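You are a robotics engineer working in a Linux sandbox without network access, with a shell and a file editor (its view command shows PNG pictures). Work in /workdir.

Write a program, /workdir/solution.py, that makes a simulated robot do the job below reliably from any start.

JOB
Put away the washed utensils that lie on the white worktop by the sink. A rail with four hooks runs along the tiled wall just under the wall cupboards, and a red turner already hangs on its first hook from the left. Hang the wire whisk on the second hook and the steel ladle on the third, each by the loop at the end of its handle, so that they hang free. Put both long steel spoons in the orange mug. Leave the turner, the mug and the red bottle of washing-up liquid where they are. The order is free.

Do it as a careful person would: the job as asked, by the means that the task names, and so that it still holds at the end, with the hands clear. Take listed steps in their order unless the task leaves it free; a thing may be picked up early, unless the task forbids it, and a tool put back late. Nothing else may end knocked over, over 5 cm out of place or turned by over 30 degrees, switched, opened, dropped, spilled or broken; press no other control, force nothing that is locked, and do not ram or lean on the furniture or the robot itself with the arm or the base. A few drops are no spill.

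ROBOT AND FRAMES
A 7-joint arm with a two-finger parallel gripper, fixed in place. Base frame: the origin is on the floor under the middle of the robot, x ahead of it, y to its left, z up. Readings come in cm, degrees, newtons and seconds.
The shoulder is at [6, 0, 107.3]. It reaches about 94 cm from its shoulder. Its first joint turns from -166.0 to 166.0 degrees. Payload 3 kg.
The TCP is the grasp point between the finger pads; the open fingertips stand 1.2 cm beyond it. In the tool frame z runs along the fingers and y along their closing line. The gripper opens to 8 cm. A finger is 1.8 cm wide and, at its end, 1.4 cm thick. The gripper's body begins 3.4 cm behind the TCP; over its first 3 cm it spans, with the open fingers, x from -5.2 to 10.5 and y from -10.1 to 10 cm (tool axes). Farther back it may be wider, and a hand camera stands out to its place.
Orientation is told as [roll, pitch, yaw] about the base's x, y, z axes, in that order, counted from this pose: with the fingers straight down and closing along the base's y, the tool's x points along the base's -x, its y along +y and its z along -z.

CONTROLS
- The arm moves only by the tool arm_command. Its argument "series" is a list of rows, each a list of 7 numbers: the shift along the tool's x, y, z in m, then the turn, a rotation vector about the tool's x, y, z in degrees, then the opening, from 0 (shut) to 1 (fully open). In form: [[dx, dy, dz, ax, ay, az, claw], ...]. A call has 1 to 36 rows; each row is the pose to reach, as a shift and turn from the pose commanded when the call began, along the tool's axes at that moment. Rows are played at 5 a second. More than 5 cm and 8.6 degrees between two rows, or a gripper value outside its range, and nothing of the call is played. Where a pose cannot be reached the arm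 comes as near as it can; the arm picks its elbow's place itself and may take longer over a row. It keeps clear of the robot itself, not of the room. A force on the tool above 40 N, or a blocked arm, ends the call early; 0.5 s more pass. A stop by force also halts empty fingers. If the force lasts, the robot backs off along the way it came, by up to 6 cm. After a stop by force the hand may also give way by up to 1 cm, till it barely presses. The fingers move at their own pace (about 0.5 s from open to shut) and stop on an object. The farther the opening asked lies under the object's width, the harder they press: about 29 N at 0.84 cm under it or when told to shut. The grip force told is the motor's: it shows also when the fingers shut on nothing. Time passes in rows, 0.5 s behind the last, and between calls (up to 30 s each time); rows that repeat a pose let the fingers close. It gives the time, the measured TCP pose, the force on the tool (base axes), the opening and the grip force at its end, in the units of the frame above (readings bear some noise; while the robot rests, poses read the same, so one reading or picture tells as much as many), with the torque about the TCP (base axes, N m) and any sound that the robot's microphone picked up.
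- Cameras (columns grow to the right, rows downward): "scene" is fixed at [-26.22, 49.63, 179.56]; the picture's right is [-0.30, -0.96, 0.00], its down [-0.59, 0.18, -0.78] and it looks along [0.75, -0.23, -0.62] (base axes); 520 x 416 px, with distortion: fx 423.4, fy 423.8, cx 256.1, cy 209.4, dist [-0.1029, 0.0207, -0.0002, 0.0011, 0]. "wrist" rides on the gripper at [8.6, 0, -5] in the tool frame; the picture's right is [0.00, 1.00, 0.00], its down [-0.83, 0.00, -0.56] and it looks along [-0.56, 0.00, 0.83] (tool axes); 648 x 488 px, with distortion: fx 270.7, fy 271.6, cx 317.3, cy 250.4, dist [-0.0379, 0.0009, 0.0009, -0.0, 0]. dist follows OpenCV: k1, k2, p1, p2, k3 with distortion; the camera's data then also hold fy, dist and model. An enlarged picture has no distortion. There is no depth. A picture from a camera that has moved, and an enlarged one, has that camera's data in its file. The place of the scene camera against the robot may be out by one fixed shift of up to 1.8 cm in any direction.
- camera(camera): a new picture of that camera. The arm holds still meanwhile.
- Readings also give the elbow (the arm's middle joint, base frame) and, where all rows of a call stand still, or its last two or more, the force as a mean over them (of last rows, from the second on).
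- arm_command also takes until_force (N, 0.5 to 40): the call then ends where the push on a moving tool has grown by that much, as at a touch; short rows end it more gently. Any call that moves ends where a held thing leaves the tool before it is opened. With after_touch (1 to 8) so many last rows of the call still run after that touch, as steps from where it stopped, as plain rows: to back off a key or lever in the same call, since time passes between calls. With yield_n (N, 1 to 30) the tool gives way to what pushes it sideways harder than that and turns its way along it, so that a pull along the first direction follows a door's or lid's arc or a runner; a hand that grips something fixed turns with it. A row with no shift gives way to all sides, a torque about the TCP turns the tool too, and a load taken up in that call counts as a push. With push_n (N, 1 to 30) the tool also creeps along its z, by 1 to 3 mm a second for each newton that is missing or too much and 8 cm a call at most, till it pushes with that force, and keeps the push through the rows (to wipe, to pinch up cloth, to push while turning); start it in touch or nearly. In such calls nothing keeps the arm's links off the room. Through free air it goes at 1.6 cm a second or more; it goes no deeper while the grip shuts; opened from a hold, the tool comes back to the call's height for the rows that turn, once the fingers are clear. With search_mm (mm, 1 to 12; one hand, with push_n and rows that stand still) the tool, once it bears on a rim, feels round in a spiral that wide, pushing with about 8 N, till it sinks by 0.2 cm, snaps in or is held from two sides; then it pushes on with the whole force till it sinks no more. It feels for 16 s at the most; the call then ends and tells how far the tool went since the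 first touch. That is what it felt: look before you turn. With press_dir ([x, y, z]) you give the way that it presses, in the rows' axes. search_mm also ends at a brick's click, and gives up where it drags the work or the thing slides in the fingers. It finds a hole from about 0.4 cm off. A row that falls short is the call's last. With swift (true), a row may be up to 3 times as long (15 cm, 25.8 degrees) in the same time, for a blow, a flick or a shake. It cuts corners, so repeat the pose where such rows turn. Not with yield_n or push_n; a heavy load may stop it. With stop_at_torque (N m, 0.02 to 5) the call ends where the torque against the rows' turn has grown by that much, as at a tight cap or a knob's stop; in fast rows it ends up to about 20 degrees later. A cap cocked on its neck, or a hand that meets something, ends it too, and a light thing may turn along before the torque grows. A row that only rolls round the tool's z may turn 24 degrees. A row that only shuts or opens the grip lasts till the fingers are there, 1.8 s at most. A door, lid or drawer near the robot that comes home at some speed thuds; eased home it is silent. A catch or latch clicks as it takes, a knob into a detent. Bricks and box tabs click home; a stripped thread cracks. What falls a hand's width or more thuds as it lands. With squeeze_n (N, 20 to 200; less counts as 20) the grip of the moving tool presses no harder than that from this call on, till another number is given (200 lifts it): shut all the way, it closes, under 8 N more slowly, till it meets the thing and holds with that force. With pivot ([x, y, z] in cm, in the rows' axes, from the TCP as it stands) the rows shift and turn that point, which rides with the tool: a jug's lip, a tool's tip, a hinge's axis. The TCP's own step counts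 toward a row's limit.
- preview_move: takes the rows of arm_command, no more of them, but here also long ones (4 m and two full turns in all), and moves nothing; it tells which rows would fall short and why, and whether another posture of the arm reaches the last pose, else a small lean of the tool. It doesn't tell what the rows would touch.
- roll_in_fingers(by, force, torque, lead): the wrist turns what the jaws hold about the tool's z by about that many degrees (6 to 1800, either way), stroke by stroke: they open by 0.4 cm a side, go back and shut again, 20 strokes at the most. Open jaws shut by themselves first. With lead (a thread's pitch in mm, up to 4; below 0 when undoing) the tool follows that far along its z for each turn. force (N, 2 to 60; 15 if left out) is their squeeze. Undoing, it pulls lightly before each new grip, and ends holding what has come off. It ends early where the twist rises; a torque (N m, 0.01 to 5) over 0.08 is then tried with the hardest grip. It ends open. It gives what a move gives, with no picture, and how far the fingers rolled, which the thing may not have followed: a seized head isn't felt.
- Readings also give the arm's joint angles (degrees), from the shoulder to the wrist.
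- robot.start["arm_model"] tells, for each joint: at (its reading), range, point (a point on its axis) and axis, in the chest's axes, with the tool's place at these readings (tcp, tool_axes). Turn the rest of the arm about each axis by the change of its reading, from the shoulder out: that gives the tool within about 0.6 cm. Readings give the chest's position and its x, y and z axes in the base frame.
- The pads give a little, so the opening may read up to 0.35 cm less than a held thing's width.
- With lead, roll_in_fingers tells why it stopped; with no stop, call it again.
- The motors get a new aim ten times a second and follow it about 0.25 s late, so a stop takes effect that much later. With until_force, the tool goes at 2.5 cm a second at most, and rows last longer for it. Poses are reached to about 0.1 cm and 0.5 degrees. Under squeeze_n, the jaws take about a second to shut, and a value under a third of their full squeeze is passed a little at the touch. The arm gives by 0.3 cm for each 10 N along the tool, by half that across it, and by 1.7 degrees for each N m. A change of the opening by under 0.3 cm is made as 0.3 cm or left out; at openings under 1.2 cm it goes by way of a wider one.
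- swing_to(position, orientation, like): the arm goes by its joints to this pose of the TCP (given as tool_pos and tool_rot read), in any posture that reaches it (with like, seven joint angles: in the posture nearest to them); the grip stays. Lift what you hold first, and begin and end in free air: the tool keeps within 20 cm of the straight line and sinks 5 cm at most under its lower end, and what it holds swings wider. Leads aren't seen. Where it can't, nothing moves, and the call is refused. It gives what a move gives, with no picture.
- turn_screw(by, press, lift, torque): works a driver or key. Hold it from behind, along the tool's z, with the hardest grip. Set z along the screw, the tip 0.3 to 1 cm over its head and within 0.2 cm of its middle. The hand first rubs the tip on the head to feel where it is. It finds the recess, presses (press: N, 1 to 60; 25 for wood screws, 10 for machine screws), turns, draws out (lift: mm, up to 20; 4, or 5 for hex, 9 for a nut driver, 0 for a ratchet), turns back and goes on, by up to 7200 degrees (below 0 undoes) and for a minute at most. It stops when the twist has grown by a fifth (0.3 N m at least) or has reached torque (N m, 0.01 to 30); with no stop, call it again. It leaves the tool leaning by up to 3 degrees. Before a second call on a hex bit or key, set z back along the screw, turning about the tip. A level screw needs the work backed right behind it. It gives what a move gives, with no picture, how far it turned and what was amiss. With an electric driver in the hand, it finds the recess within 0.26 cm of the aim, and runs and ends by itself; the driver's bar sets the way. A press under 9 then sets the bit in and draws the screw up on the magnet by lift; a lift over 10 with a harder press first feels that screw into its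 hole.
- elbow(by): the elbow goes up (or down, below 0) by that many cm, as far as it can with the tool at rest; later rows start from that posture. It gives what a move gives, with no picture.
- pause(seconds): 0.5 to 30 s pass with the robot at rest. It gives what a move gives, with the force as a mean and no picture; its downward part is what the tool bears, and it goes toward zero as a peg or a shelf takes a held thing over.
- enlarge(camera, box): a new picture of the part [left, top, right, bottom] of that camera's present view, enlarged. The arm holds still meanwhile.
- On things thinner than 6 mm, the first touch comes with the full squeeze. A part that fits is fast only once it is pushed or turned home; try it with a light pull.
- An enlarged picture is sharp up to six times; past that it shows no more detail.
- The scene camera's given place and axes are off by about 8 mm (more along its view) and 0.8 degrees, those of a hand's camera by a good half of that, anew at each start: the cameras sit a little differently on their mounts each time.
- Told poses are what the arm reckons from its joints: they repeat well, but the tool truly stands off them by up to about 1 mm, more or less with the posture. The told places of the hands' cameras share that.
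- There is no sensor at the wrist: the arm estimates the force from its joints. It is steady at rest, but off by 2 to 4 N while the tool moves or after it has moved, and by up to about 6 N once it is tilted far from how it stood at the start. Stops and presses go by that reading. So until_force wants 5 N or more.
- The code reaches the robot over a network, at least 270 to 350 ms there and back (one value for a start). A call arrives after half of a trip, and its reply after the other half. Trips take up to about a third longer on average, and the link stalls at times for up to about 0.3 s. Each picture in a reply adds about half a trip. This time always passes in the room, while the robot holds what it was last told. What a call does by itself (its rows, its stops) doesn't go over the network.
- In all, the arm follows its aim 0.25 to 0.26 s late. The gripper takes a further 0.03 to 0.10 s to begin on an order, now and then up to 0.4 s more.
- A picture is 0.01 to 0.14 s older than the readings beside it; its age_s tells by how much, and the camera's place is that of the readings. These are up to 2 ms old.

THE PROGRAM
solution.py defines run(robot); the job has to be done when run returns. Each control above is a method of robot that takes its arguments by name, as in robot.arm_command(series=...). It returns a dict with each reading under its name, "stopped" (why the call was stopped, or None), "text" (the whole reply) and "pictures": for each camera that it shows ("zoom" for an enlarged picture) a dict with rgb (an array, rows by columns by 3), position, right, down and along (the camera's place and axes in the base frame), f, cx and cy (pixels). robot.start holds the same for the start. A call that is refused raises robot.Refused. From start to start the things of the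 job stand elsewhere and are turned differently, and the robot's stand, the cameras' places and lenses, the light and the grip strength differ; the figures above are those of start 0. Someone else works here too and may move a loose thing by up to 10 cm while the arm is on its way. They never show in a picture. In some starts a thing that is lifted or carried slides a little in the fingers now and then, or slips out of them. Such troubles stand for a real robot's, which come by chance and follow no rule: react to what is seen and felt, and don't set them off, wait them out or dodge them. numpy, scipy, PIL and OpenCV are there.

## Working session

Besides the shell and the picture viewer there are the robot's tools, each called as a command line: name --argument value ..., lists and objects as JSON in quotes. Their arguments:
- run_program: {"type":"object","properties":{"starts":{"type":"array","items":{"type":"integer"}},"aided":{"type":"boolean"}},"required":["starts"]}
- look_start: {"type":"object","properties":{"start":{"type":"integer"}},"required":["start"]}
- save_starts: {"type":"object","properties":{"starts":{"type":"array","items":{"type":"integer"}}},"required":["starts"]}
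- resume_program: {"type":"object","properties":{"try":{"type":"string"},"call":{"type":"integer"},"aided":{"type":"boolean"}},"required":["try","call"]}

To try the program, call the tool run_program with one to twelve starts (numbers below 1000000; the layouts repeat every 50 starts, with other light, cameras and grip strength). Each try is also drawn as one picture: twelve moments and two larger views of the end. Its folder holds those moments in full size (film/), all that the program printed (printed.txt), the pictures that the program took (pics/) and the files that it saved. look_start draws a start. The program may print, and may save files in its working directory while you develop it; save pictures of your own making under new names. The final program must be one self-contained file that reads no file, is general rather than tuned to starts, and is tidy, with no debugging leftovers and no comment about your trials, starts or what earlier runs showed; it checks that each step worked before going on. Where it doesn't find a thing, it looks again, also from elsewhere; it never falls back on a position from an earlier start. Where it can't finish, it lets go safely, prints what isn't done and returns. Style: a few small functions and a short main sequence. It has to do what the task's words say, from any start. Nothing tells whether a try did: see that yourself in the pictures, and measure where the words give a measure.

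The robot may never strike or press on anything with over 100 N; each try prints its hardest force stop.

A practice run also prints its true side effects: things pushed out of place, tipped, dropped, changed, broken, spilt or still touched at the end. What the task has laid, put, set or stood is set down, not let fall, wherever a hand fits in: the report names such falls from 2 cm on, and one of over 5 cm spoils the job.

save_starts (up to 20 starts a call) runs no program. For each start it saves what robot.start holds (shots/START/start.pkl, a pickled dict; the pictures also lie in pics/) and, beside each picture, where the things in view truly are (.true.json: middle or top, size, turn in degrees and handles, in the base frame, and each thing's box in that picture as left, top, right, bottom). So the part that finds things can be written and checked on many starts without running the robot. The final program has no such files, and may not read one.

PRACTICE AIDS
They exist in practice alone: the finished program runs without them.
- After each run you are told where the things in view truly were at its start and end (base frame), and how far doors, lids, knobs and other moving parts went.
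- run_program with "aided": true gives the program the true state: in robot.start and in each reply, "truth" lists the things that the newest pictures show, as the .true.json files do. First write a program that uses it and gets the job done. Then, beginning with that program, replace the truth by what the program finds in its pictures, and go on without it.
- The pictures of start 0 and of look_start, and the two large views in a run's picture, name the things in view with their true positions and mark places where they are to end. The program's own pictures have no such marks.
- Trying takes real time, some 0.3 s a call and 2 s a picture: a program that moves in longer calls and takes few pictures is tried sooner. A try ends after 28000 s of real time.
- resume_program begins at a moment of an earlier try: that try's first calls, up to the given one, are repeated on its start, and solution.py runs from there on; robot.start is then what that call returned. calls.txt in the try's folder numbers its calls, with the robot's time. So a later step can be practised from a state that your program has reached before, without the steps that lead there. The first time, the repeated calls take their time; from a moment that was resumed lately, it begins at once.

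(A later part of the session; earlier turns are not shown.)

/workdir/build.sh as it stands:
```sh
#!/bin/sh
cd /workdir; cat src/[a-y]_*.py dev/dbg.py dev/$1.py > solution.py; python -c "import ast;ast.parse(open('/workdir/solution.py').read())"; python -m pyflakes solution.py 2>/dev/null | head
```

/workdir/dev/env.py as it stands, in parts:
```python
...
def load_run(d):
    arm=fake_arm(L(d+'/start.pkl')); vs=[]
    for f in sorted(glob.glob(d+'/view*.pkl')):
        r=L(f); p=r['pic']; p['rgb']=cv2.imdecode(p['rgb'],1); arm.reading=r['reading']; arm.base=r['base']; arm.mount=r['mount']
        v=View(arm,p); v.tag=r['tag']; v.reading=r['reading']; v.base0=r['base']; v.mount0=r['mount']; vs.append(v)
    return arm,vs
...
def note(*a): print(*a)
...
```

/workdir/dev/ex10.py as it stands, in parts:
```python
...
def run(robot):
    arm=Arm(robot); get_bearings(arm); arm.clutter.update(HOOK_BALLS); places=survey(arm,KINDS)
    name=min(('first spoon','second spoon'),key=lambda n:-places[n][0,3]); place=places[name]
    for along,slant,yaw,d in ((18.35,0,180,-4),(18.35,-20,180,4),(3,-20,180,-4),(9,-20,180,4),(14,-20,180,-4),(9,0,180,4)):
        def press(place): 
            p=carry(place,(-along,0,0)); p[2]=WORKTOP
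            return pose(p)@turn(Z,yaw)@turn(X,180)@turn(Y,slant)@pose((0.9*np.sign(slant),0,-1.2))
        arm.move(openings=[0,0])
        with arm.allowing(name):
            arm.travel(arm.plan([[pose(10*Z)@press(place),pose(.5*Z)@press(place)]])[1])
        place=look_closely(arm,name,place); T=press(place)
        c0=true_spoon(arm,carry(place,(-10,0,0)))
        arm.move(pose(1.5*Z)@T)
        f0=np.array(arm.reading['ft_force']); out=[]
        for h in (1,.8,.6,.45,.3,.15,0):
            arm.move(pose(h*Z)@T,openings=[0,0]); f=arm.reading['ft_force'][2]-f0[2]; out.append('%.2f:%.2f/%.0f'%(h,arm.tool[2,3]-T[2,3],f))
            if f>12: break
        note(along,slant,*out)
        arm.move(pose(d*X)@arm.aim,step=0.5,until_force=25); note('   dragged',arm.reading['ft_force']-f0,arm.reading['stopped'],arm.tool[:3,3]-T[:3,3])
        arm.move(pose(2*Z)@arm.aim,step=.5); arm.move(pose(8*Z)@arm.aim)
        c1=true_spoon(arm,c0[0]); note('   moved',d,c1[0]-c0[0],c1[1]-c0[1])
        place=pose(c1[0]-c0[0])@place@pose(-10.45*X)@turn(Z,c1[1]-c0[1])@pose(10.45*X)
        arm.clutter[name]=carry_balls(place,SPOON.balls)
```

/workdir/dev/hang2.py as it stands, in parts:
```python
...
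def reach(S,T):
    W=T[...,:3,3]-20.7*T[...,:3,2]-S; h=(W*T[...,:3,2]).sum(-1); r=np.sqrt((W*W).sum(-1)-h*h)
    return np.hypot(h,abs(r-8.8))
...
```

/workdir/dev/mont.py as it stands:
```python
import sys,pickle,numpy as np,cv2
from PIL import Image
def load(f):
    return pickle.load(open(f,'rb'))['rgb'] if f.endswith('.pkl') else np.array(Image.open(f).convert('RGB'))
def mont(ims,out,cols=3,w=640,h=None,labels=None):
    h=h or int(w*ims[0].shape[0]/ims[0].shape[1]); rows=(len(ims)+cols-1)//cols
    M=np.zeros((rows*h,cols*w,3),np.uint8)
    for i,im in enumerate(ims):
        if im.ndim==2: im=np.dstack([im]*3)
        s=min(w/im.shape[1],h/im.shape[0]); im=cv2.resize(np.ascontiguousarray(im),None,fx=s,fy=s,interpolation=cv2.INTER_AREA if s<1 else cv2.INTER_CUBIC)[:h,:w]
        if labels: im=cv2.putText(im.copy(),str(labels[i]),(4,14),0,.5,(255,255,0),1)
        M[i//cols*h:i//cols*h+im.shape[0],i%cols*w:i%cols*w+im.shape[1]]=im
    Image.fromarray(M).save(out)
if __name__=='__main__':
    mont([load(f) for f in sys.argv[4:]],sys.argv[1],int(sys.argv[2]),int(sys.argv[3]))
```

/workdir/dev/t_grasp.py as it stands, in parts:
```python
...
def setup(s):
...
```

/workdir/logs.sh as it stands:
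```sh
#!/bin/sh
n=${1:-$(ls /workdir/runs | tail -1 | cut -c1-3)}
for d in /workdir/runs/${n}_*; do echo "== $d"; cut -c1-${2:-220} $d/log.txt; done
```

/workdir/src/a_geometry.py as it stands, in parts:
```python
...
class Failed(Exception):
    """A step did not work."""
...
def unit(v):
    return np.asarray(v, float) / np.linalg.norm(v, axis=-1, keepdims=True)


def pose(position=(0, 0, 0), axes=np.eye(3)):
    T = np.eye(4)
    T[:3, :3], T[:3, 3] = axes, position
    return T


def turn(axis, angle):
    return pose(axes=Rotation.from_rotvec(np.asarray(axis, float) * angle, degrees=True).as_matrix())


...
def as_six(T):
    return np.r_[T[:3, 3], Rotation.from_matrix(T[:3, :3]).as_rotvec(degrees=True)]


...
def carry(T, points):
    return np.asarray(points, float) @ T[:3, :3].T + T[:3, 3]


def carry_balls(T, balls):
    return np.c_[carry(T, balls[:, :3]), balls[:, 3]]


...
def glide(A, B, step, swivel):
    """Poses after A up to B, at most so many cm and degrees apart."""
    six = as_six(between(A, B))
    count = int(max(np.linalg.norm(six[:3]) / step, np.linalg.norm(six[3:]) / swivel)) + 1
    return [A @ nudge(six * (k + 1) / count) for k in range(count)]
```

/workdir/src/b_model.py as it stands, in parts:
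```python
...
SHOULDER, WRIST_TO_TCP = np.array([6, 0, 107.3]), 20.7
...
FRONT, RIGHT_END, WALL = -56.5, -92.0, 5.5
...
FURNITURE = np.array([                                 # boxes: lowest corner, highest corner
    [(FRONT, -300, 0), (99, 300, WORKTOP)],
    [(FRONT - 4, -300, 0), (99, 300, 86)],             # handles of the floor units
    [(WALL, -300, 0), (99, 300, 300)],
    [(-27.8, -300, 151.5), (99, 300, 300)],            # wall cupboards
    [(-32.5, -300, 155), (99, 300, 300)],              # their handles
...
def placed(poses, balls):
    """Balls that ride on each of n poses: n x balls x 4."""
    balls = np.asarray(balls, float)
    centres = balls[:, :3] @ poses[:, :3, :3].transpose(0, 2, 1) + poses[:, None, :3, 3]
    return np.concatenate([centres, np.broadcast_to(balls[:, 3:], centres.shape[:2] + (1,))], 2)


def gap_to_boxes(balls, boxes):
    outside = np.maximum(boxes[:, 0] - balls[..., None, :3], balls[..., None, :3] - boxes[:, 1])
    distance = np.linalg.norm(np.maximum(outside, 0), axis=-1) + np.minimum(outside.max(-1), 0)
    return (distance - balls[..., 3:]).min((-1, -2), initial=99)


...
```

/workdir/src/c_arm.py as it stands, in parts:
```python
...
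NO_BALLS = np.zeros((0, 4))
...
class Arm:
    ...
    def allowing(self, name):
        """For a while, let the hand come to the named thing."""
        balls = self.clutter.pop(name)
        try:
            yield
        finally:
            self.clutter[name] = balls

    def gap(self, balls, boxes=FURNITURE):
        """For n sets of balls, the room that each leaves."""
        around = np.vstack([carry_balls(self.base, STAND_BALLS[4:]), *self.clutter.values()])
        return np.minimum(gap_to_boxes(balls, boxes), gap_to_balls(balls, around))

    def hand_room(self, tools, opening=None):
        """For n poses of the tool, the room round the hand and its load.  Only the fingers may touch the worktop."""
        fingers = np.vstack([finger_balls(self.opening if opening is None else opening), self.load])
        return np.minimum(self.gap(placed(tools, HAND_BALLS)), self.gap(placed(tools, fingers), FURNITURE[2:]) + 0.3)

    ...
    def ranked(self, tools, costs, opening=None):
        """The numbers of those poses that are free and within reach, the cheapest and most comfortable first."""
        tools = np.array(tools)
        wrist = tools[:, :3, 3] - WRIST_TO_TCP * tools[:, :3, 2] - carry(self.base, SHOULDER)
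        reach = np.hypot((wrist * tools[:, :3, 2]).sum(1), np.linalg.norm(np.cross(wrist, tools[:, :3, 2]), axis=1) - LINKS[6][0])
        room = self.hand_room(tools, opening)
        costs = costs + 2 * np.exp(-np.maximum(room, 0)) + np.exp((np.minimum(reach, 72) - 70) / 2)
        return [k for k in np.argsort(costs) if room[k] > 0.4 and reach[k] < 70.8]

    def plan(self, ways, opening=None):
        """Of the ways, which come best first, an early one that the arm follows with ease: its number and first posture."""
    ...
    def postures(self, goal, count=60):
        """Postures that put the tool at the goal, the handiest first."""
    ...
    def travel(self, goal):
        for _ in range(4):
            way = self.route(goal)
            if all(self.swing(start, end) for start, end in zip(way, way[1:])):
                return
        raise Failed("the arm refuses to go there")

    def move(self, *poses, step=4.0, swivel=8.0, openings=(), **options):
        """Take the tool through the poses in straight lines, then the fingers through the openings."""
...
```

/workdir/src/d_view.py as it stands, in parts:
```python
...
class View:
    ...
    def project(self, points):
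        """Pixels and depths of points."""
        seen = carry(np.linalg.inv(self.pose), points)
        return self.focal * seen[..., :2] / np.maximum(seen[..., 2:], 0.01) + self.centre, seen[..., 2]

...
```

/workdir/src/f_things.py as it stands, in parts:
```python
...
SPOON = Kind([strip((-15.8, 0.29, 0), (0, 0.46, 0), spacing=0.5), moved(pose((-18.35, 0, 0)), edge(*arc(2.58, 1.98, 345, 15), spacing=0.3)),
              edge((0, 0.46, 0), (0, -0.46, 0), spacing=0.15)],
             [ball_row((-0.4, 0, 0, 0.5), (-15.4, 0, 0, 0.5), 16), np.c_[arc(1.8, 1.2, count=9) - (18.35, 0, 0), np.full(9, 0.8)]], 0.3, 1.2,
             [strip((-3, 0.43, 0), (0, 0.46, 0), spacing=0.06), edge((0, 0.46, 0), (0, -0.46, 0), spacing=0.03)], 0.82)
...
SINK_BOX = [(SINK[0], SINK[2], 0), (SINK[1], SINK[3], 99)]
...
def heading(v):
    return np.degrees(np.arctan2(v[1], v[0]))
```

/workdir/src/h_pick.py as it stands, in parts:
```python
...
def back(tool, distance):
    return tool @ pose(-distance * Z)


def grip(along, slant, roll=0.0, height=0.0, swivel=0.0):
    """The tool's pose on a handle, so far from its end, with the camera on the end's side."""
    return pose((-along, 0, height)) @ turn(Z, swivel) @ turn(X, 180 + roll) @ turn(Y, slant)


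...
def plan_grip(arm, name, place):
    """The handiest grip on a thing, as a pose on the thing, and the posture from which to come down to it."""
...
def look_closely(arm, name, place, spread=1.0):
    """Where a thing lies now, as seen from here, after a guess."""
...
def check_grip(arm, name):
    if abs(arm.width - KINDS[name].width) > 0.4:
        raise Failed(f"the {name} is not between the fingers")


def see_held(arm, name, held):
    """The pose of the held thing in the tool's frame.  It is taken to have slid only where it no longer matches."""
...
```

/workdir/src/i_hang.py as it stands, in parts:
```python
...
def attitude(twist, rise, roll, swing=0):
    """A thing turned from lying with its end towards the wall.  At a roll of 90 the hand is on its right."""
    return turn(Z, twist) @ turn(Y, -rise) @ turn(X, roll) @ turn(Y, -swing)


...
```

run_program --starts '[19]' --aided true

```text
start 19: the program crashed; ended at 97 s after 55 calls; force stops 0; side effects: none; picture: runs/023_start19/film.png
truly, at the start (base frame, cm): long spoon middle [48.6, -3.5, 91.2], turned -132.0 degrees; mug middle [67.0, -17.3, 95.6], turned 118.0 degrees; whisk middle [40.6, 32.5, 93.7], turned -132.0 degrees; second utensil rail hook top [54.1, 61.2, 142.5], turned -45.0 degrees; ladle middle [45.3, 18.4, 95.4], turned -135.0 degrees; third utensil rail hook top [61.2, 54.1, 142.5], turned -45.0 degrees; long spoon middle [53.3, 6.1, 91.2], turned -135.0 degrees; third kitchen wall cupboard cupboard door middle [35.4, 42.6, 188.1], turned to 0.0 degrees (shut 0.0, open 94.0)
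truly, at the end (base frame, cm): long spoon middle [48.6, -3.5, 91.2], turned -132.0 degrees; mug middle [67.0, -17.3, 95.6], turned 118.0 degrees; whisk middle [40.6, 32.5, 93.7], turned -132.0 degrees; second utensil rail hook top [54.1, 61.2, 142.5], turned -45.0 degrees; ladle middle [45.3, 18.4, 95.4], turned -135.0 degrees; third utensil rail hook top [61.2, 54.1, 142.5], turned -45.0 degrees; long spoon middle [53.3, 6.1, 91.2], turned -135.0 degrees; food waste dryer start key middle [74.5, 5.9, 98.0], slid to -0.0 (shut 0.0, open 0.2); food waste dryer stop key middle [78.0, 2.4, 98.0], slid to -0.0 (shut 0.0, open 0.2); food waste dryer middle [84.1, 12.0, 101.0], turned -45.0 degrees; waste dryer lid middle [84.0, 11.9, 113.8], turned to -0.0 degrees (shut 0.0, open 95.0); purifier temperature dial middle [80.5, -17.7, 122.5], turned to -0.0 degrees (shut 0.0, open 120.0); washing-up liquid middle [78.5, 31.8, 102.2], turned -45.0 degrees; hot water unlock key middle [86.7, -22.9, 119.0], slid to -0.0 (shut 0.0, open 0.2); purifier full cup key middle [86.7, -22.9, 122.0], slid to -0.0 (shut 0.0, open 0.2); purifier half cup key middle [86.7, -22.9, 125.0], slid to -0.0 (shut 0.0, open 0.2)
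truly, parts that move: third kitchen wall cupboard cupboard door turns from 0 (shut) to 94 (open) degrees: 0 at the start, 0 to 0 on the way, 0 at the end; tap spout turns from 0 (shut) to 60 (open) degrees: 0 at the start, 0 to 0 on the way, 0 at the end; waste dryer lid turns from 0 (shut) to 95 (open) degrees: -0 at the start, -0 to -0 on the way, -0 at the end; food waste dryer start key slides from 0 (shut) to 2 (open) mm: -0 at the start, -0 to -0 on the way, -0 at the end; purifier temperature dial turns from 0 (shut) to 120 (open) degrees: -0 at the start, -0 to -0 on the way, -0 at the end; purifier half cup key slides from 0 (shut) to 2 (open) mm: -0 at the start, -0 to -0 on the way, -0 at the end; purifier full cup key slides from 0 (shut) to 2 (open) mm: -0 at the start, -0 to -0 on the way, -0 at the end; hot water unlock key slides from 0 (shut) to 2 (open) mm: -0 at the start, -0 to -0 on the way, -0 at the end
Traceback (most recent call last):
  File "solution.py", line 1084, in run
    arm.travel(arm.plan([[pose(10*Z)@press(place),pose(.5*Z)@press(place)]])[1])
               ~~~~~~~~^^^^^^^^^^^^^^^^^^^^^^^^^^^^^^^^^^^^^^^^^^^^^^^^^^^^^
  File "solution.py", line 292, in plan
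    raise Failed("the arm can't get there")
<run_path>.Failed: the arm can't get there
```

```bash
cd /workdir && ./logs.sh | grep -v planned; tail -5 runs/$(ls runs | tail -1)/printed.txt
```

```text
== /workdir/runs/023_start19
[53/74] close second spoon 1.12 [ 0.39 -0.25  0.01  0.   -0.   -0.18] 5
[65/90] 18.35 0 1.00:0.99/-1 0.80:0.84/-1 0.60:0.84/3 0.45:0.84/8 0.30:0.84/10 0.15:0.83/14
[68/95]    dragged [ 3.8  2.3 12.9] None [-3.72 -0.06  0.82]
[71/101]    moved -4 [-4.03  0.05  0.  ] 0.00
[76/108] close second spoon 1.11 [ 0.11 -0.12  0.    0.   -0.   -0.01] 8
[89/123] 18.35 -20 1.00:1.00/-1 0.80:0.86/0 0.60:0.83/4 0.45:0.83/9 0.30:0.83/11 0.15:0.83/16
[91/127]    dragged [-2.6 -1.2 14.6] None [ 3.99 -0.13  0.82]
[95/132]    moved 4 [ 4.03 -0.05  0.  ] 0.00
    arm.travel(arm.plan([[pose(10*Z)@press(place),pose(.5*Z)@press(place)]])[1])
               ~~~~~~~~^^^^^^^^^^^^^^^^^^^^^^^^^^^^^^^^^^^^^^^^^^^^^^^^^^^^^
  File "solution.py", line 292, in plan
    raise Failed("the arm can't get there")
<run_path>.Failed: the arm can't get there
```

```bash
cd /workdir && sed -i 's/for along,slant,yaw,d in .*/for along,slant,yaw,d,off in ((14,-20,180,-4,0),(9,-20,180,4,0),(18.35,-20,180,-4,1),(18.35,-20,180,4,-1),(9,0,180,-4,0),(5,0,180,4,0)):/; s/p=carry(place,(-along,0,0)); p\[2\]=WORKTOP/p=carry(place,(-along,0,0))-off*X; p[2]=WORKTOP/; s/note(along,slant,/note(along,slant,off,/' dev/ex10.py && ./build.sh ex10
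```

```text
(no output)
```

run_program --starts '[19]' --aided true

```text
start 19: the program crashed; ended at 169 s after 110 calls; force stops 1, the hardest at 40 N; side effects: none; picture: runs/024_start19/film.png
truly, at the start (base frame, cm): long spoon middle [48.6, -3.5, 91.2], turned -132.0 degrees; mug middle [67.0, -17.3, 95.6], turned 118.0 degrees; whisk middle [40.6, 32.5, 93.7], turned -132.0 degrees; second utensil rail hook top [54.1, 61.2, 142.5], turned -45.0 degrees; ladle middle [45.3, 18.4, 95.4], turned -135.0 degrees; third utensil rail hook top [61.2, 54.1, 142.5], turned -45.0 degrees; long spoon middle [53.3, 6.1, 91.2], turned -135.0 degrees; third kitchen wall cupboard cupboard door middle [35.4, 42.6, 188.1], turned to 0.0 degrees (shut 0.0, open 94.0)
truly, at the end (base frame, cm): long spoon middle [48.0, -4.3, 91.2], turned -137.0 degrees; mug middle [67.0, -17.3, 95.6], turned 118.0 degrees; whisk middle [40.6, 32.5, 93.7], turned -132.0 degrees; second utensil rail hook top [54.1, 61.2, 142.5], turned -45.0 degrees; ladle middle [45.2, 17.5, 95.4], turned -139.0 degrees; third utensil rail hook top [61.2, 54.1, 142.5], turned -45.0 degrees; long spoon middle [47.6, 0.5, 91.2], turned -139.0 degrees; food waste dryer start key middle [74.5, 5.9, 98.0], slid to -0.0 (shut 0.0, open 0.2); food waste dryer stop key middle [78.0, 2.4, 98.0], slid to -0.0 (shut 0.0, open 0.2); food waste dryer middle [84.1, 12.0, 101.0], turned -45.0 degrees; waste dryer lid middle [84.0, 11.9, 113.8], turned to -0.0 degrees (shut 0.0, open 95.0); purifier temperature dial middle [80.5, -17.7, 122.5], turned to -0.0 degrees (shut 0.0, open 120.0); washing-up liquid middle [78.5, 31.8, 102.2], turned -45.0 degrees
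truly, parts that move: third kitchen wall cupboard cupboard door turns from 0 (shut) to 94 (open) degrees: 0 at the start, 0 to 0 on the way, 0 at the end; tap spout turns from 0 (shut) to 60 (open) degrees: 0 at the start, 0 to 0 on the way, 0 at the end; waste dryer lid turns from 0 (shut) to 95 (open) degrees: -0 at the start, -0 to -0 on the way, -0 at the end; food waste dryer start key slides from 0 (shut) to 2 (open) mm: -0 at the start, -0 to -0 on the way, -0 at the end; purifier temperature dial turns from 0 (shut) to 120 (open) degrees: -0 at the start, -0 to -0 on the way, -0 at the end; purifier half cup key slides from 0 (shut) to 2 (open) mm: -0 at the start, -0 to -0 on the way, -0 at the end; purifier full cup key slides from 0 (shut) to 2 (open) mm: -0 at the start, -0 to -0 on the way, -0 at the end; hot water unlock key slides from 0 (shut) to 2 (open) mm: -0 at the start, -0 to -0 on the way, -0 at the end
Traceback (most recent call last):
  File "solution.py", line 1084, in run
    arm.travel(arm.plan([[pose(10*Z)@press(place),pose(.5*Z)@press(place)]])[1])
               ~~~~~~~~^^^^^^^^^^^^^^^^^^^^^^^^^^^^^^^^^^^^^^^^^^^^^^^^^^^^^
  File "solution.py", line 292, in plan
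    raise Failed("the arm can't get there")
<run_path>.Failed: the arm can't get there
```

```bash
cd /workdir && ./logs.sh | grep -v "planned\|close"; tail -2 runs/$(ls runs | tail -1)/printed.txt
```

```text
== /workdir/runs/024_start19
[68/94] 14 -20 0 1.00:1.00/1 0.80:0.76/1 0.60:0.65/3 0.45:0.64/6 0.30:0.63/8 0.15:0.62/13
[71/97]    dragged [ 2.   2.5 11.3] None [-3.84 -0.    0.6 ]
[74/103]    moved -4 [-4.03 -0.08  0.  ] 0.00
[90/121] 9 -20 0 1.00:0.98/1 0.80:0.79/1 0.60:0.57/1 0.45:0.55/4 0.30:0.55/7 0.15:0.54/12
[93/124]    dragged [-4.8 -1.7 10.6] None [ 3.97 -0.14  0.52]
[96/130]    moved 4 [3.96 0.01 0.  ] 1.00
[114/149] 18.35 -20 1 1.00:0.98/1 0.80:0.81/1 0.60:0.79/4 0.45:0.82/9 0.30:0.82/11 0.15:0.82/16
[117/153]    dragged [ 0.9  0.7 14.1] None [-3.89 -0.09  0.78]
[120/159]    moved -4 [-3.61  0.06  0.  ] 0.00
[137/178] 18.35 -20 -1 1.00:1.03/-1 0.80:0.83/-2 0.60:0.59/-2 0.45:0.55/1 0.30:0.55/6 0.15:0.55/8 0.00:0.55/13
[138/180]    dragged [0.9 0.  0. ] stopped in row 3: the force on the tool passed its limit at 40 N (the readings are from after the stop); the commanded pose is now the measured one [0.43 0.01 0.02]
[141/185]    moved 4 [-0.42 -0.    0.  ] -5.00
[161/206] 9 0 0 1.00:1.00/-1 0.80:0.80/-0 0.60:0.59/-0 0.45:0.56/1 0.30:0.55/5 0.15:0.54/10 0.00:0.53/12
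[164/211]    dragged [ 3.   3.6 11.4] None [-3.77 -0.07  0.53]
[167/218]    moved -4 [-3.89  0.06  0.  ] 0.00
    raise Failed("the arm can't get there")
<run_path>.Failed: the arm can't get there
```

```bash
cd /workdir && cat > src/j_mug.py <<'E'


# ---------------------------------------------------------------- sliding a spoon clear and standing it in the mug

BOWL = 18.35                                           # from the end of a spoon's handle to the middle of its bowl
MUG_DEPTH = 8.6
SPOON_HANDLE = SPOON.outline[SPOON.outline[:, 0] > -9]


def can_grip(arm, name, place):
    with contextlib.suppress(Failed):
        return bool(plan_grip(arm, name, place))


def on_worktop(points, margin):
    balls = np.c_[points, np.full(len(points), margin)]
    return points[:, 0].min() > FRONT + margin and points[:, 1].min() > RIGHT_END + margin and gap_to_boxes(balls, np.array([SINK_BOX])) > 0


def free_slides(arm, name, place):
    """Shifts that take a spoon past nothing to where the hand has room round it, the best first."""
    found = []
    with arm.allowing(name):
        for length, direction in itertools.product((3, 6, 9, 12, 16), range(0, 360, 20)):
            shift = length * turn(Z, direction)[:3, 0]
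            poses = np.array([pose(share * shift) @ place for share in np.linspace(0, 1, 12)])
            gaps = arm.gap(placed(poses, SPOON.balls), FURNITURE[2:])
            room = arm.hand_room((poses[-1] @ grip(4, 0))[None], SPOON.opening)[0]
            hand = carry(np.linalg.inv(arm.base) @ poses[-1], -4 * X) - SHOULDER
            if gaps.min() > min(gaps[0] - 0.1, 1) and room > 1 and on_worktop(carry(poses[-1], [-2 * X, -BOWL * X]), 1.5):
                found.append((length / 6 + 4 * np.exp(-room / 1.5) + np.exp((34 - np.hypot(*hand[:2])) / 3), shift))
    return [shift for _, shift in sorted(found, key=lambda one: one[0])]


def slide_clear(arm, name, place):
    """Press the shut fingertips on a spoon that can't be gripped where it lies, and slide it to where it can."""
    costs, presses = zip(*[(abs(along - 12) / 12 + abs(slant) / 40 + abs(np.sin(np.radians(2 * yaw))) / 3,
                            pose((-along, 0, -0.22)) @ turn(Z, yaw) @ turn(X, 180) @ turn(Y, slant) @ pose((0.9 * np.sign(slant), 0, -1.2)))
                           for along in (3, 6, 9, 12, 14, BOWL) for yaw in range(0, 360, 15) for slant in (-20, 0, 20)])
    shifts = list(itertools.islice((shift for shift in free_slides(arm, name, place)[:30] if can_grip(arm, name, pose(shift) @ place)), 3))
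    with arm.allowing(name):
        options = [(shift, presses[k]) for shift in shifts for k in arm.ranked(place @ presses, np.array(costs), 0)[:60]]
        number, joints = arm.plan([[back(place @ press, 12), place @ press, pose(shift) @ place @ press] for shift, press in options], 0)
    shift, press = options[number]
    note("slide", name, shift, as_six(press), number)
    arm.travel(joints)
    tool = look_closely(arm, name, place) @ press
    arm.move(openings=(0, 0))
    arm.move(back(tool, 1.5))
    arm.move(tool, step=0.3, until_force=16)
    if not arm.reading["stopped"]:
        arm.move(pose(shift) @ tool, step=0.25, until_force=14)
    note("slid", arm.reading["ft_force"], arm.reading["stopped"])
    place = pose((arm.tool - tool)[:3, 3] * (1, 1, 0)) @ tool @ np.linalg.inv(press)
    arm.move(back(arm.aim, 12), openings=[8])
    arm.clutter[name] = carry_balls(place, SPOON.balls)
    return place


def mug_way(rim, lean):
    """A spoon's way: lying over the mug where the camera sees into it, upright above it, and down to its floor."""
    return [rim @ pose((x, 0, z)) @ attitude(0, rise, 0) @ pose(BOWL * X)
            for x, z, rise in ((-17, 11, 20), (-0.6, 5, 90 - lean), (-0.9, -2, 90 - lean), (-1.2, 2.4 - MUG_DEPTH, 90 - lean))]


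def leaning_in(mug, direction, lean):
    """The pose of a spoon that stands in the mug and leans on its rim."""
    return pose(mug[:3, 3]) @ turn(Z, direction) @ pose(3.4 * X) @ attitude(0, 90 - lean, 0) @ pose((20.9 - MUG_DEPTH / np.cos(np.radians(lean))) * X)


def stand_in_mug(arm, name, held, mug, beside):
    """Lower the held spoon into the mug, leaning about the way that one in there does, and let go; gives the mug's pose."""
    tool = lambda T: T @ np.linalg.inv(held)
    outwards = heading(mug[:3, 3] - carry(arm.base, SHOULDER))
    directions = range(0, 360, 10) if beside is None else heading(beside[:3, 0]) + np.arange(-60, 61, 10)
    costs, options = zip(*[(abs(lean - 24) / 10 + (0 if beside is None else 3) * abs(k - 6) / 6 - np.cos(np.radians(direction - outwards)) / 2, (direction, lean))
                           for k, direction in enumerate(directions) for lean in (8, 16, 24, 30)])
    way = lambda direction, lean: [*map(tool, mug_way(pose(mug[:3, 3]) @ turn(Z, direction), lean))]
    arm.load = NO_BALLS
    order = arm.ranked([way(*option)[-1] for option in options], np.array(costs), 3)
    number, joints = arm.plan([[*way(*options[k]), back(way(*options[k])[-1], 6)] for k in order], 3)
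    arm.load = carry_balls(held, SPOON.balls[SPOON.balls[:, 0] < -5])
    note("mug plan", options[order[number]], number, joints)
    arm.travel(joints)
    held = see_held(arm, name, held)
    mug = look_closely(arm, "mug", mug)
    _, above, inside, bottom = way(*options[order[number]])
    arm.move(above)
    check_grip(arm, name)
    arm.move(inside, bottom, step=0.4, until_force=10)
    short = (arm.tool - bottom)[2, 3]
    note("lowered", short, arm.reading["ft_force"], arm.reading["stopped"], arm.width)
    if short > 2.5:
        arm.move(inside, above, step=1)
        raise Failed(f"the {name} would not go into the mug")
    arm.move(openings=(1.4, 2, 3, 3, 3))
    arm.load = NO_BALLS
    arm.move(back(arm.aim, 6), step=1)
    arm.clutter[name] = carry_balls(leaning_in(mug, options[order[number]][0], 33), SPOON.balls)
    return mug
E
cat > dev/t_spoon.py <<'E'
from t_grasp import *
import env
env.note=lambda *a: None
class Stop(Exception): pass
def stop(*a): raise Stop
log=[]
for s in (map(int,sys.argv[1:]) if len(sys.argv)>1 else range(40)):
    arm,P=setup(s); out=f'{s}:'; t0=time.time()
    for k in ('whisk','ladle'): arm.clutter.pop(k,None)
    todo=[n for n in P if 'spoon' in n]; beside=None
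    arm.travel=stop
    last=[]
    env.note=lambda *a: last.append(a)
    while todo:
        free=[n for n in todo if can_grip(arm,n,P[n])]
        n=(free or todo)[0]
        if not free:
            for n in todo:
                try: slide_clear(arm,n,P[n])
                except Stop:
                    a=last[-1]; out+=f' slide {a[2][:2].round()} along {-a[3][0]:.0f} #{a[4]}'; P[n]=pose(a[2])@P[n]; arm.clutter[n]=carry_balls(P[n],SPOON.balls); break
                except Failed as e: out+=' NOSLIDE'
            else: break
        hold,_=plan_grip(arm,n,P[n]); out+=f' grip {-hold[0,3]:.0f}'; del arm.clutter[n]; todo.remove(n)
        try: stand_in_mug(arm,n,np.linalg.inv(hold),P['mug'],beside)
        except Stop:
            a=last[-1]; out+=f' mug {a[1][0]:.0f},{a[1][1]} #{a[2]} c{last[-2][2]:.1f} |'; beside=leaning_in(P['mug'],a[1][0],33); arm.clutter[n]=carry_balls(beside,SPOON.balls)
        except Failed: out+=' NOMUG |'
        arm.load=NO_BALLS
    print(out,'%.0fs'%(time.time()-t0),flush=True)
E
cd dev && (python t_spoon.py $(seq 0 19) > /tmp/a1 2>&1 & python t_spoon.py $(seq 20 39) > /tmp/a2 2>&1; wait; cat /tmp/a1 /tmp/a2)
```

```text
0: grip 5 NOMUG | grip 5 NOMUG | 1s
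1: grip 3 mug 300,24 #2 c1.5 | grip 5 mug -60,24 #0 c1.0 | 3s
2: grip 5 NOMUG | slide [-7.  6.] along 9 #0 grip 5 NOMUG | 1s
3: grip 5 mug 290,24 #1 c1.6 | slide [-6.  0.] along 14 #0 grip 5 mug -70,24 #0 c1.5 | 1s
4: grip 3 NOMUG | grip 5 NOMUG | 0s
5: grip 5 mug 280,24 #3 c0.8 | slide [-2. 12.] along 18 #0 grip 5 mug -80,24 #0 c0.8 | 1s
6: grip 5 mug 270,24 #5 c0.9 | grip 5 mug -90,24 #0 c0.8 | 1s
7: grip 5 mug 350,24 #8 c1.7 | grip 5 mug 0,24 #2 c1.0 | 1s
8: grip 5 mug 20,8 #49 c1.4 | slide [-2.  9.] along 18 #0 grip 5 mug 20,8 #5 c1.4 | 1s
9: grip 6 mug 350,24 #8 c1.1 | slide [-9.  0.] along 18 #0 grip 5 mug -10,24 #0 c0.9 | 2s
10: grip 3 mug 280,24 #11 c1.5 | slide [7. 6.] along 14 #4 grip 5 mug -90,24 #2 c1.2 | 3s
11: grip 5 mug 310,24 #0 c1.7 | slide [-9.  0.] along 12 #0 grip 5 mug -60,24 #2 c2.0 | 2s
12: grip 3 mug 310,16 #11 c1.0 | grip 5 mug -50,24 #0 c1.1 | 1s
13: slide [-3.  1.] along 9 #0 grip 5 mug 280,24 #4 c0.7 | slide [-6.  0.] along 12 #1 grip 6 mug -80,24 #0 c0.7 | 3s
14: grip 2 mug 10,16 #20 c1.0 | NOSLIDE 9s
15: grip 5 mug 350,24 #8 c1.5 | slide [-2.  9.] along 12 #0 grip 5 mug 0,24 #2 c1.3 | 2s
16: grip 3 mug 290,24 #3 c1.0 | grip 5 mug -80,24 #2 c0.9 | 1s
17: grip 5 mug 270,16 #20 c1.1 | grip 5 mug -90,16 #1 c1.1 | 1s
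18: grip 5 mug 290,24 #0 c2.0 | slide [-6. -2.] along 12 #1 grip 6 mug -80,24 #2 c1.9 | 2s
19: grip 5 mug 270,24 #5 c1.1 | grip 5 mug -90,24 #0 c1.0 | 1s
20: grip 5 mug 290,24 #3 c0.8 | slide [-2.  9.] along 12 #1 grip 5 mug -70,24 #0 c0.7 | 1s
21: grip 5 mug 280,24 #4 c0.8 | slide [-1.  6.] along 12 #0 grip 5 mug -80,24 #0 c0.7 | 1s
22: grip 3 mug 350,24 #6 c1.5 | grip 5 mug -10,24 #0 c1.0 | 1s
23: grip 5 mug 260,24 #10 c1.5 | slide [-5. -4.] along 9 #1 grip 6 mug -110,24 #2 c1.1 | 2s
24: grip 5 NOMUG | slide [-5.  4.] along 14 #0 grip 5 NOMUG | 1s
25: grip 3 mug 270,24 #5 c1.2 | grip 5 mug -90,24 #0 c0.8 | 1s
26: grip 5 NOMUG | grip 5 NOMUG | 1s
27: grip 6 mug 290,24 #1 c1.7 | slide [2. 9.] along 12 #0 grip 5 mug -70,24 #0 c1.5 | 1s
28: grip 5 mug 300,16 #11 c2.4 | grip 5 mug -60,16 #3 c2.3 | 2s
29: grip 5 mug 280,24 #3 c0.9 | grip 5 mug -80,24 #0 c0.9 | 1s
30: grip 5 mug 280,24 #0 c1.5 | slide [-2.  9.] along 12 #0 grip 5 mug -80,24 #0 c1.5 | 1s
31: grip 5 mug 290,24 #4 c1.2 | grip 5 mug -70,30 #3 c1.2 | 1s
32: grip 5 mug 280,24 #4 c0.8 | grip 5 mug -80,24 #0 c0.7 | 1s
33: grip 5 NOMUG | grip 5 NOMUG | 0s
34: grip 5 mug 350,24 #8 c1.6 | grip 5 mug 0,24 #2 c1.2 | 1s
35: grip 5 mug 280,24 #2 c1.5 | slide [-6.  2.] along 12 #0 grip 5 mug -80,16 #4 c0.9 | 1s
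36: grip 3 mug 80,24 #17 c1.4 | slide [6. 2.] along 18 #3 grip 3 mug 90,24 #2 c1.1 | 3s
37: grip 5 NOMUG | grip 5 NOMUG | 1s
38: grip 6 mug 340,24 #6 c1.4 | grip 5 mug -10,24 #2 c1.0 | 1s
39: grip 5 mug 270,24 #5 c1.0 | grip 5 mug -90,24 #0 c0.9 | 1s
```

```bash
cd /workdir/dev && cat > t_dbg.py <<'E'
from t_grasp import *
arm,P=setup(14); arm.clutter={}
for n in ('first spoon','second spoon'):
  pl=P[n]; print(n,pl[:3,3],heading(pl[:3,0]),carry(arm.base,SHOULDER))
  for al,yaw,sl in ((5,0,0),(12,0,0),(12,90,0),(12,90,20),(12,90,-20),(12,270,20),(12,270,-20),(18,0,0),(18,90,0)):
    T=pl@pose((-al,0,0))@turn(Z,yaw)@turn(X,180)@turn(Y,sl)@pose((0,0,-1.2))
    for TT in (T,back(T,12)):
        q=arm.postures(TT); r=arm.room(q,0) if len(q) else np.array([-99])
        print('  ',al,yaw,sl,len(q),r.max().round(1),q[r.argmax()].round() if len(q) else '',end='')
    print()
E
python t_dbg.py | tail -10
cat > t_box.py <<'E'
from env import *
ims=[]
def boxes(v):
    im=v.rgb.copy()
    for lo,hi in FURNITURE[13:18]:
        hi=np.minimum(hi,(5,99,999)); c=np.array(list(itertools.product(*zip(lo,hi))))
        for i,j in itertools.combinations(range(8),2):
            if (c[i]!=c[j]).sum()==1:
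                p,d=v.project(np.linspace(c[i],c[j],40))
                for q,dd in zip(p,d):
                    if dd>3 and np.abs(q).max()<2000: cv2.circle(im,tuple(q.astype(int)),1,(255,0,255),-1)
    return im
for d,ids in (('022_start10',(2,3,4)),('022_start24',(3,4,5))):
    arm,vs=load_run('../runs/'+d)
    for i in ids: ims.append(boxes(vs[i]))
mont(ims,'/workdir/v/a.png',3,648)
E
python t_box.py
```

```text
second spoon [-53.98 -37.24  91.3 ] 109.20740300281828 [-77.3  -38.86 107.3 ]
   5 0 0 0 -99    5 0 0 38 -3.4 [ 84. -74. -39. 166. -39.  85. 101.]
   12 0 0 0 -99    12 0 0 37 9.9 [ 39. -50. -13. 164. -12.  65.  62.]
   12 90 0 0 -99    12 90 0 48 9.0 [ 46. -52. -19. 164. -17.  67. -24.]
   12 90 20 43 3.5 [ 21. -22.  11. 163.  -9.  55. -26.]   12 90 20 47 9.8 [-103.   34.  142.  147.  -27.   83.   -7.]
   12 90 -20 9 3.7 [  79.  -24.  -56.  155.  160.  -24. -204.]   12 90 -20 0 -99 
   12 270 20 11 3.5 [ -13.  -11.   14.  159. -135.  -29. -103.]   12 270 20 0 -99 
   12 270 -20 46 1.9 [  26.  -21.    6.  163.  -11.   55. -205.]   12 270 -20 49 8.0 [  59.  -29.  -21.  148.  -19.   79. -195.]
   18 0 0 38 5.0 [ 57. -32. -47. 166. -36.  42.  69.]   18 0 0 39 11.3 [ 44. -44. -25. 158. -20.  63.  61.]
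   18 90 0 43 4.8 [ 57. -32. -47. 166. -36.  42. -21.]   18 90 0 49 8.8 [ 45. -44. -26. 158. -21.  64. -29.]
```

View /workdir/v/a.png

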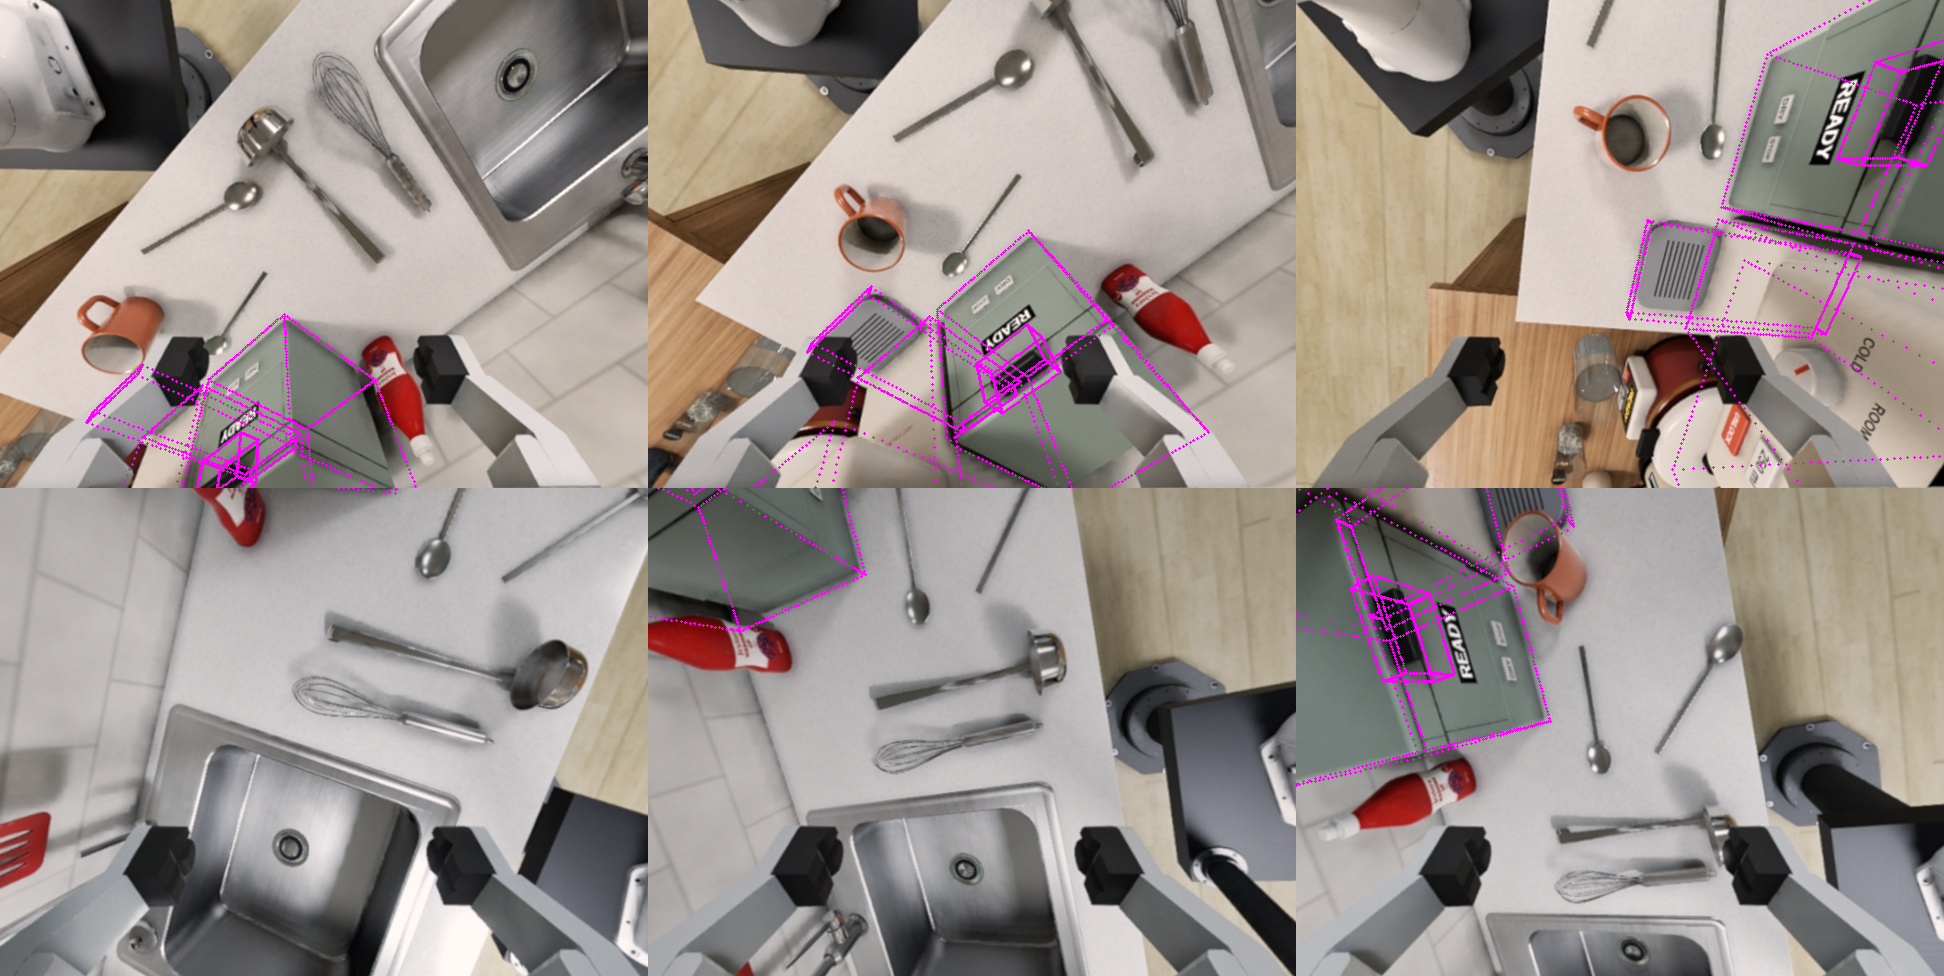

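```bash
cd /workdir && python - <<'E'
s=open('src/c_arm.py').read()
s=s.replace("""+ np.exp((np.minimum(reach, 72) - 70) / 2)
        return [k for k in np.argsort(costs) if room[k] > 0.4 and reach[k] < 70.8]""","""+ np.exp((np.abs(reach - 47) - 23) / 2)
        return [k for k in np.argsort(costs) if room[k] > 0.4 and 22 < reach[k] < 70.8]""")
open('src/c_arm.py','w').write(s)
s=open('src/j_mug.py').read()
a=s.index("def free_slides"); b=s.index("def slide_clear")
s=s[:a]+'''def free_slides(arm, name, place):
    """The three best shifts that take a spoon past nothing to where it can be gripped."""
    shifts = np.array([length * turn(Z, direction)[:3, 0] for length in (3, 6, 9, 12, 16) for direction in range(0, 360, 20)])
    with arm.allowing(name):
        order = arm.ranked([pose(shift) @ place @ grip(5, 0) for shift in shifts], np.linalg.norm(shifts, axis=1) / 15, SPOON.opening)
        gaps = [arm.gap(placed(np.array([pose(share * shift) @ place for share in np.linspace(0, 1, 12)]), SPOON.balls), FURNITURE[2:]) for shift in shifts]
    good = (shifts[k] for k in order if gaps[k].min() > min(gaps[k][0] - 0.1, 1)
            and on_worktop(carry(place, [-2 * X, -BOWL * X]) + shifts[k], 1.5) and can_grip(arm, name, pose(shifts[k]) @ place))
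    return list(itertools.islice(good, 3))


'''+s[b:]
s=s.replace("""    shifts = list(itertools.islice((shift for shift in free_slides(arm, name, place)[:30] if can_grip(arm, name, pose(shift) @ place)), 3))
""","""    shifts = free_slides(arm, name, place)
""")
a=s.index("def mug_way"); b=s.index("def leaning_in")
s=s[:a]+'''def mug_way(mug, held, direction, lean, roll):
    """The tool's way with a spoon: where the camera sees the mug, over its rim, inside it, at its floor, and away."""
    above, inside, bottom = [pose(mug[:3, 3]) @ turn(Z, direction) @ pose((-aside * lean / 24, 0, height)) @ attitude(0, 90 - lean, roll)
                             @ pose(BOWL * X) @ np.linalg.inv(held) for aside, height in ((0.5, 4.5), (0.8, -2), (1.1, 2.4 - MUG_DEPTH))]
    looking = pose(mug[:3, 3]) @ turn(Z, heading(above[:3, 2])) @ pose((-13, 0, 16)) @ attitude(0, 35, 180)
    return [looking, above, inside, bottom, back(bottom, 6)]


def plan_standing(arm, held, mug, beside):
    """The best attitude in which to put a spoon into the mug, beside one that stands there, and the posture to begin in."""
    options = list(itertools.product(range(0, 360, 15), (6, 15, 24, 30), (0, -30, 30, -60, 60, -90, 90, -135, 135, 180)))
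    ways = [mug_way(mug, held, *option) for option in options]
    outwards = unit(mug[:3, 3] - carry(arm.base, SHOULDER))
    costs = np.array([abs(lean - 24) / 10 + abs(roll) / 60 - way[1][:3, 2] @ outwards for (_, lean, roll), way in zip(options, ways)])
    if beside is not None:
        costs += [(((direction - heading(beside[:3, 0]) + 180) % 360 - 180) / 40) ** 2 for direction, _, _ in options]
    load, arm.load = arm.load, NO_BALLS
    try:
        order = arm.ranked([way[3] for way in ways], costs, 3)
        order = [k for k in order if arm.gap(placed(np.array([ways[k][0], *glide(*ways[k][:2], 4, 15)]), load)).min() > 0.5]
        number, joints = arm.plan([ways[k] for k in order], 3)
    finally:
        arm.load = load
    note("mug plan", options[order[number]], number, joints)
    return options[order[number]], joints


'''+s[b:]
a=s.index("    tool = lambda T: T @ np.linalg.inv(held)"); b=s.index("    arm.move(above)\n")
s=s[:a]+'''    option, joints = plan_standing(arm, held, mug, beside)
    arm.travel(joints)
    held = see_held(arm, name, held)
    mug = look_closely(arm, "mug", mug)
    _, above, inside, bottom, _ = mug_way(mug, held, *option)
'''+s[b:]
s=s.replace("options[order[number]][0], 33)","option[0], 33)")
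open('src/j_mug.py','w').write(s)
s=open('dev/t_spoon.py').read()
s=s.replace("        try: stand_in_mug","        arm.load=carry_balls(np.linalg.inv(hold),SPOON.balls[SPOON.balls[:,0]<-5])\n        try: stand_in_mug").replace("mug {a[1][0]:.0f},{a[1][1]}","mug {a[1]}")
open('dev/t_spoon.py','w').write(s)
E
cd dev && (python t_spoon.py $(seq 0 19) > /tmp/a1 2>&1 & python t_spoon.py $(seq 20 39) > /tmp/a2 2>&1; wait; cat /tmp/a1 /tmp/a2)
```

```text
0: grip 5 mug (225, 24, 60) #6 c1.0 | grip 5 mug (210, 24, 60) #2 c0.9 | 2s
1: grip 2 mug (285, 24, 0) #2 c1.2 | grip 5 mug (285, 24, 0) #0 c1.0 | 5s
2: grip 5 mug (270, 24, 60) #15 c1.3 | slide [-7.  6.] along 9 #0 grip 5 mug (270, 15, 60) #25 c1.6 | 3s
3: grip 5 mug (285, 24, 0) #1 c1.3 | slide [-6.  0.] along 14 #0 grip 5 mug (285, 24, 0) #0 c1.4 | 2s
4: grip 3 mug (195, 24, 90) #7 c0.9 | grip 5 mug (180, 30, 90) #0 c0.9 | 1s
5: grip 5 mug (285, 24, 0) #1 c1.0 | slide [-2.  9.] along 18 #0 grip 5 mug (285, 24, 0) #0 c1.1 | 2s
6: grip 5 mug (285, 24, 0) #1 c1.2 | grip 5 mug (285, 24, 0) #0 c1.2 | 2s
7: grip 5 mug (345, 24, 0) #4 c1.0 | grip 5 mug (345, 24, 0) #0 c0.9 | 2s
8: grip 5 mug (255, 24, 30) #2 c1.2 | slide [-2.  9.] along 18 #0 grip 5 mug (255, 24, 30) #0 c1.2 | 2s
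9: grip 6 mug (285, 24, 0) #2 c1.5 | slide [-9.  0.] along 18 #0 grip 5 mug (285, 24, 0) #0 c1.6 | 3s
10: grip 3 mug (255, 24, 0) #0 c0.6 | slide [7. 6.] along 12 #0 grip 5 mug (255, 24, 0) #0 c0.7 | 2s
11: grip 5 mug (345, 24, 0) #5 c1.2 | slide [-9.  0.] along 12 #0 grip 5 mug (345, 24, 0) #0 c1.0 | 3s
12: grip 3 mug (0, 24, 0) #0 c1.4 | grip 5 mug (0, 24, 0) #0 c1.2 | 2s
13: slide [-2.  2.] along 9 #0 grip 5 mug (285, 24, 0) #2 c0.7 | slide [-6.  0.] along 12 #1 grip 5 mug (285, 24, 0) #0 c0.7 | 4s
14: grip 2 mug (0, 24, 0) #5 c1.4 | slide [12.  0.] along 14 #3 grip 5 mug (0, 24, 0) #0 c0.7 | 3s
15: grip 5 mug (300, 24, 0) #1 c1.4 | slide [-9.  0.] along 12 #0 grip 5 mug (300, 24, 0) #0 c1.4 | 3s
16: grip 3 mug (300, 24, 0) #1 c1.4 | grip 5 mug (285, 24, 0) #2 c1.3 | 2s
17: grip 5 mug (255, 24, 30) #4 c1.0 | grip 5 mug (255, 24, 30) #1 c0.9 | 2s
18: grip 5 mug (270, 24, 0) #3 c1.9 | slide [-5.  4.] along 12 #1 grip 6 mug (270, 24, 0) #0 c1.6 | 3s
19: grip 5 mug (285, 24, 0) #1 c1.2 | grip 5 mug (285, 24, 0) #0 c1.2 | 2s
20: grip 5 mug (300, 24, 0) #1 c1.1 | slide [-1.  6.] along 12 #1 grip 5 mug (300, 24, 0) #0 c1.1 | 3s
21: grip 5 mug (285, 24, 0) #2 c0.9 | slide [-1.  6.] along 12 #0 grip 5 mug (285, 24, 0) #0 c0.9 | 3s
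22: grip 3 mug (345, 24, 0) #4 c1.2 | grip 5 mug (345, 24, 0) #0 c0.9 | 2s
23: grip 5 mug (240, 24, 0) #0 c0.6 | slide [-5. -4.] along 9 #1 grip 6 mug (240, 24, 0) #0 c0.8 | 3s
24: grip 5 mug (195, 24, 90) #18 c1.2 | slide [-6.  2.] along 14 #0 grip 5 mug (180, 24, 90) #0 c1.3 | 2s
25: grip 3 mug (255, 24, 30) #4 c0.7 | grip 5 mug (270, 24, 0) #1 c0.9 | 2s
26: grip 5 mug (75, 24, -90) #26 c1.3 | grip 5 mug (90, 24, -90) #3 c1.1 | 2s
27: grip 6 mug (285, 24, 0) #1 c1.5 | slide [-3.  5.] along 12 #0 grip 5 mug (285, 24, 0) #0 c1.5 | 3s
28: grip 5 mug (330, 24, 0) #3 c2.0 | grip 5 mug (330, 24, 0) #0 c1.9 | 2s
29: grip 5 mug (285, 24, 0) #2 c1.2 | grip 5 mug (285, 24, 0) #0 c1.2 | 2s
30: grip 5 mug (285, 24, 0) #0 c1.4 | slide [-1.  6.] along 12 #0 grip 5 mug (285, 24, 0) #0 c1.4 | 2s
31: grip 5 mug (270, 24, 0) #0 c1.0 | grip 5 mug (270, 24, 0) #0 c1.0 | 2s
32: grip 5 mug (285, 24, 0) #2 c1.0 | grip 5 mug (285, 24, 0) #0 c1.0 | 2s
33: grip 5 mug (195, 24, 90) #23 c1.1 | grip 5 mug (180, 24, 90) #1 c1.2 | 2s
34: grip 5 mug (285, 24, 0) #2 c1.3 | grip 5 mug (285, 15, 0) #7 c0.8 | 2s
35: grip 5 mug (285, 24, 0) #1 c1.4 | slide [-6.  2.] along 12 #0 grip 5 mug (285, 24, 0) #0 c1.4 | 3s
36: grip 3 mug (90, 24, 0) #0 c0.9 | slide [6. 2.] along 18 #3 grip 5 mug (90, 24, 0) #0 c1.0 | 2s
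37: grip 5 mug (285, 24, 60) #21 c1.1 | grip 5 mug (270, 24, 60) #7 c1.5 | 2s
38: grip 5 mug (345, 24, 0) #5 c1.0 | grip 5 mug (345, 24, 0) #0 c0.8 | 2s
39: grip 5 mug (285, 24, 0) #1 c1.3 | grip 5 mug (270, 24, 0) #2 c1.0 | 2s
```

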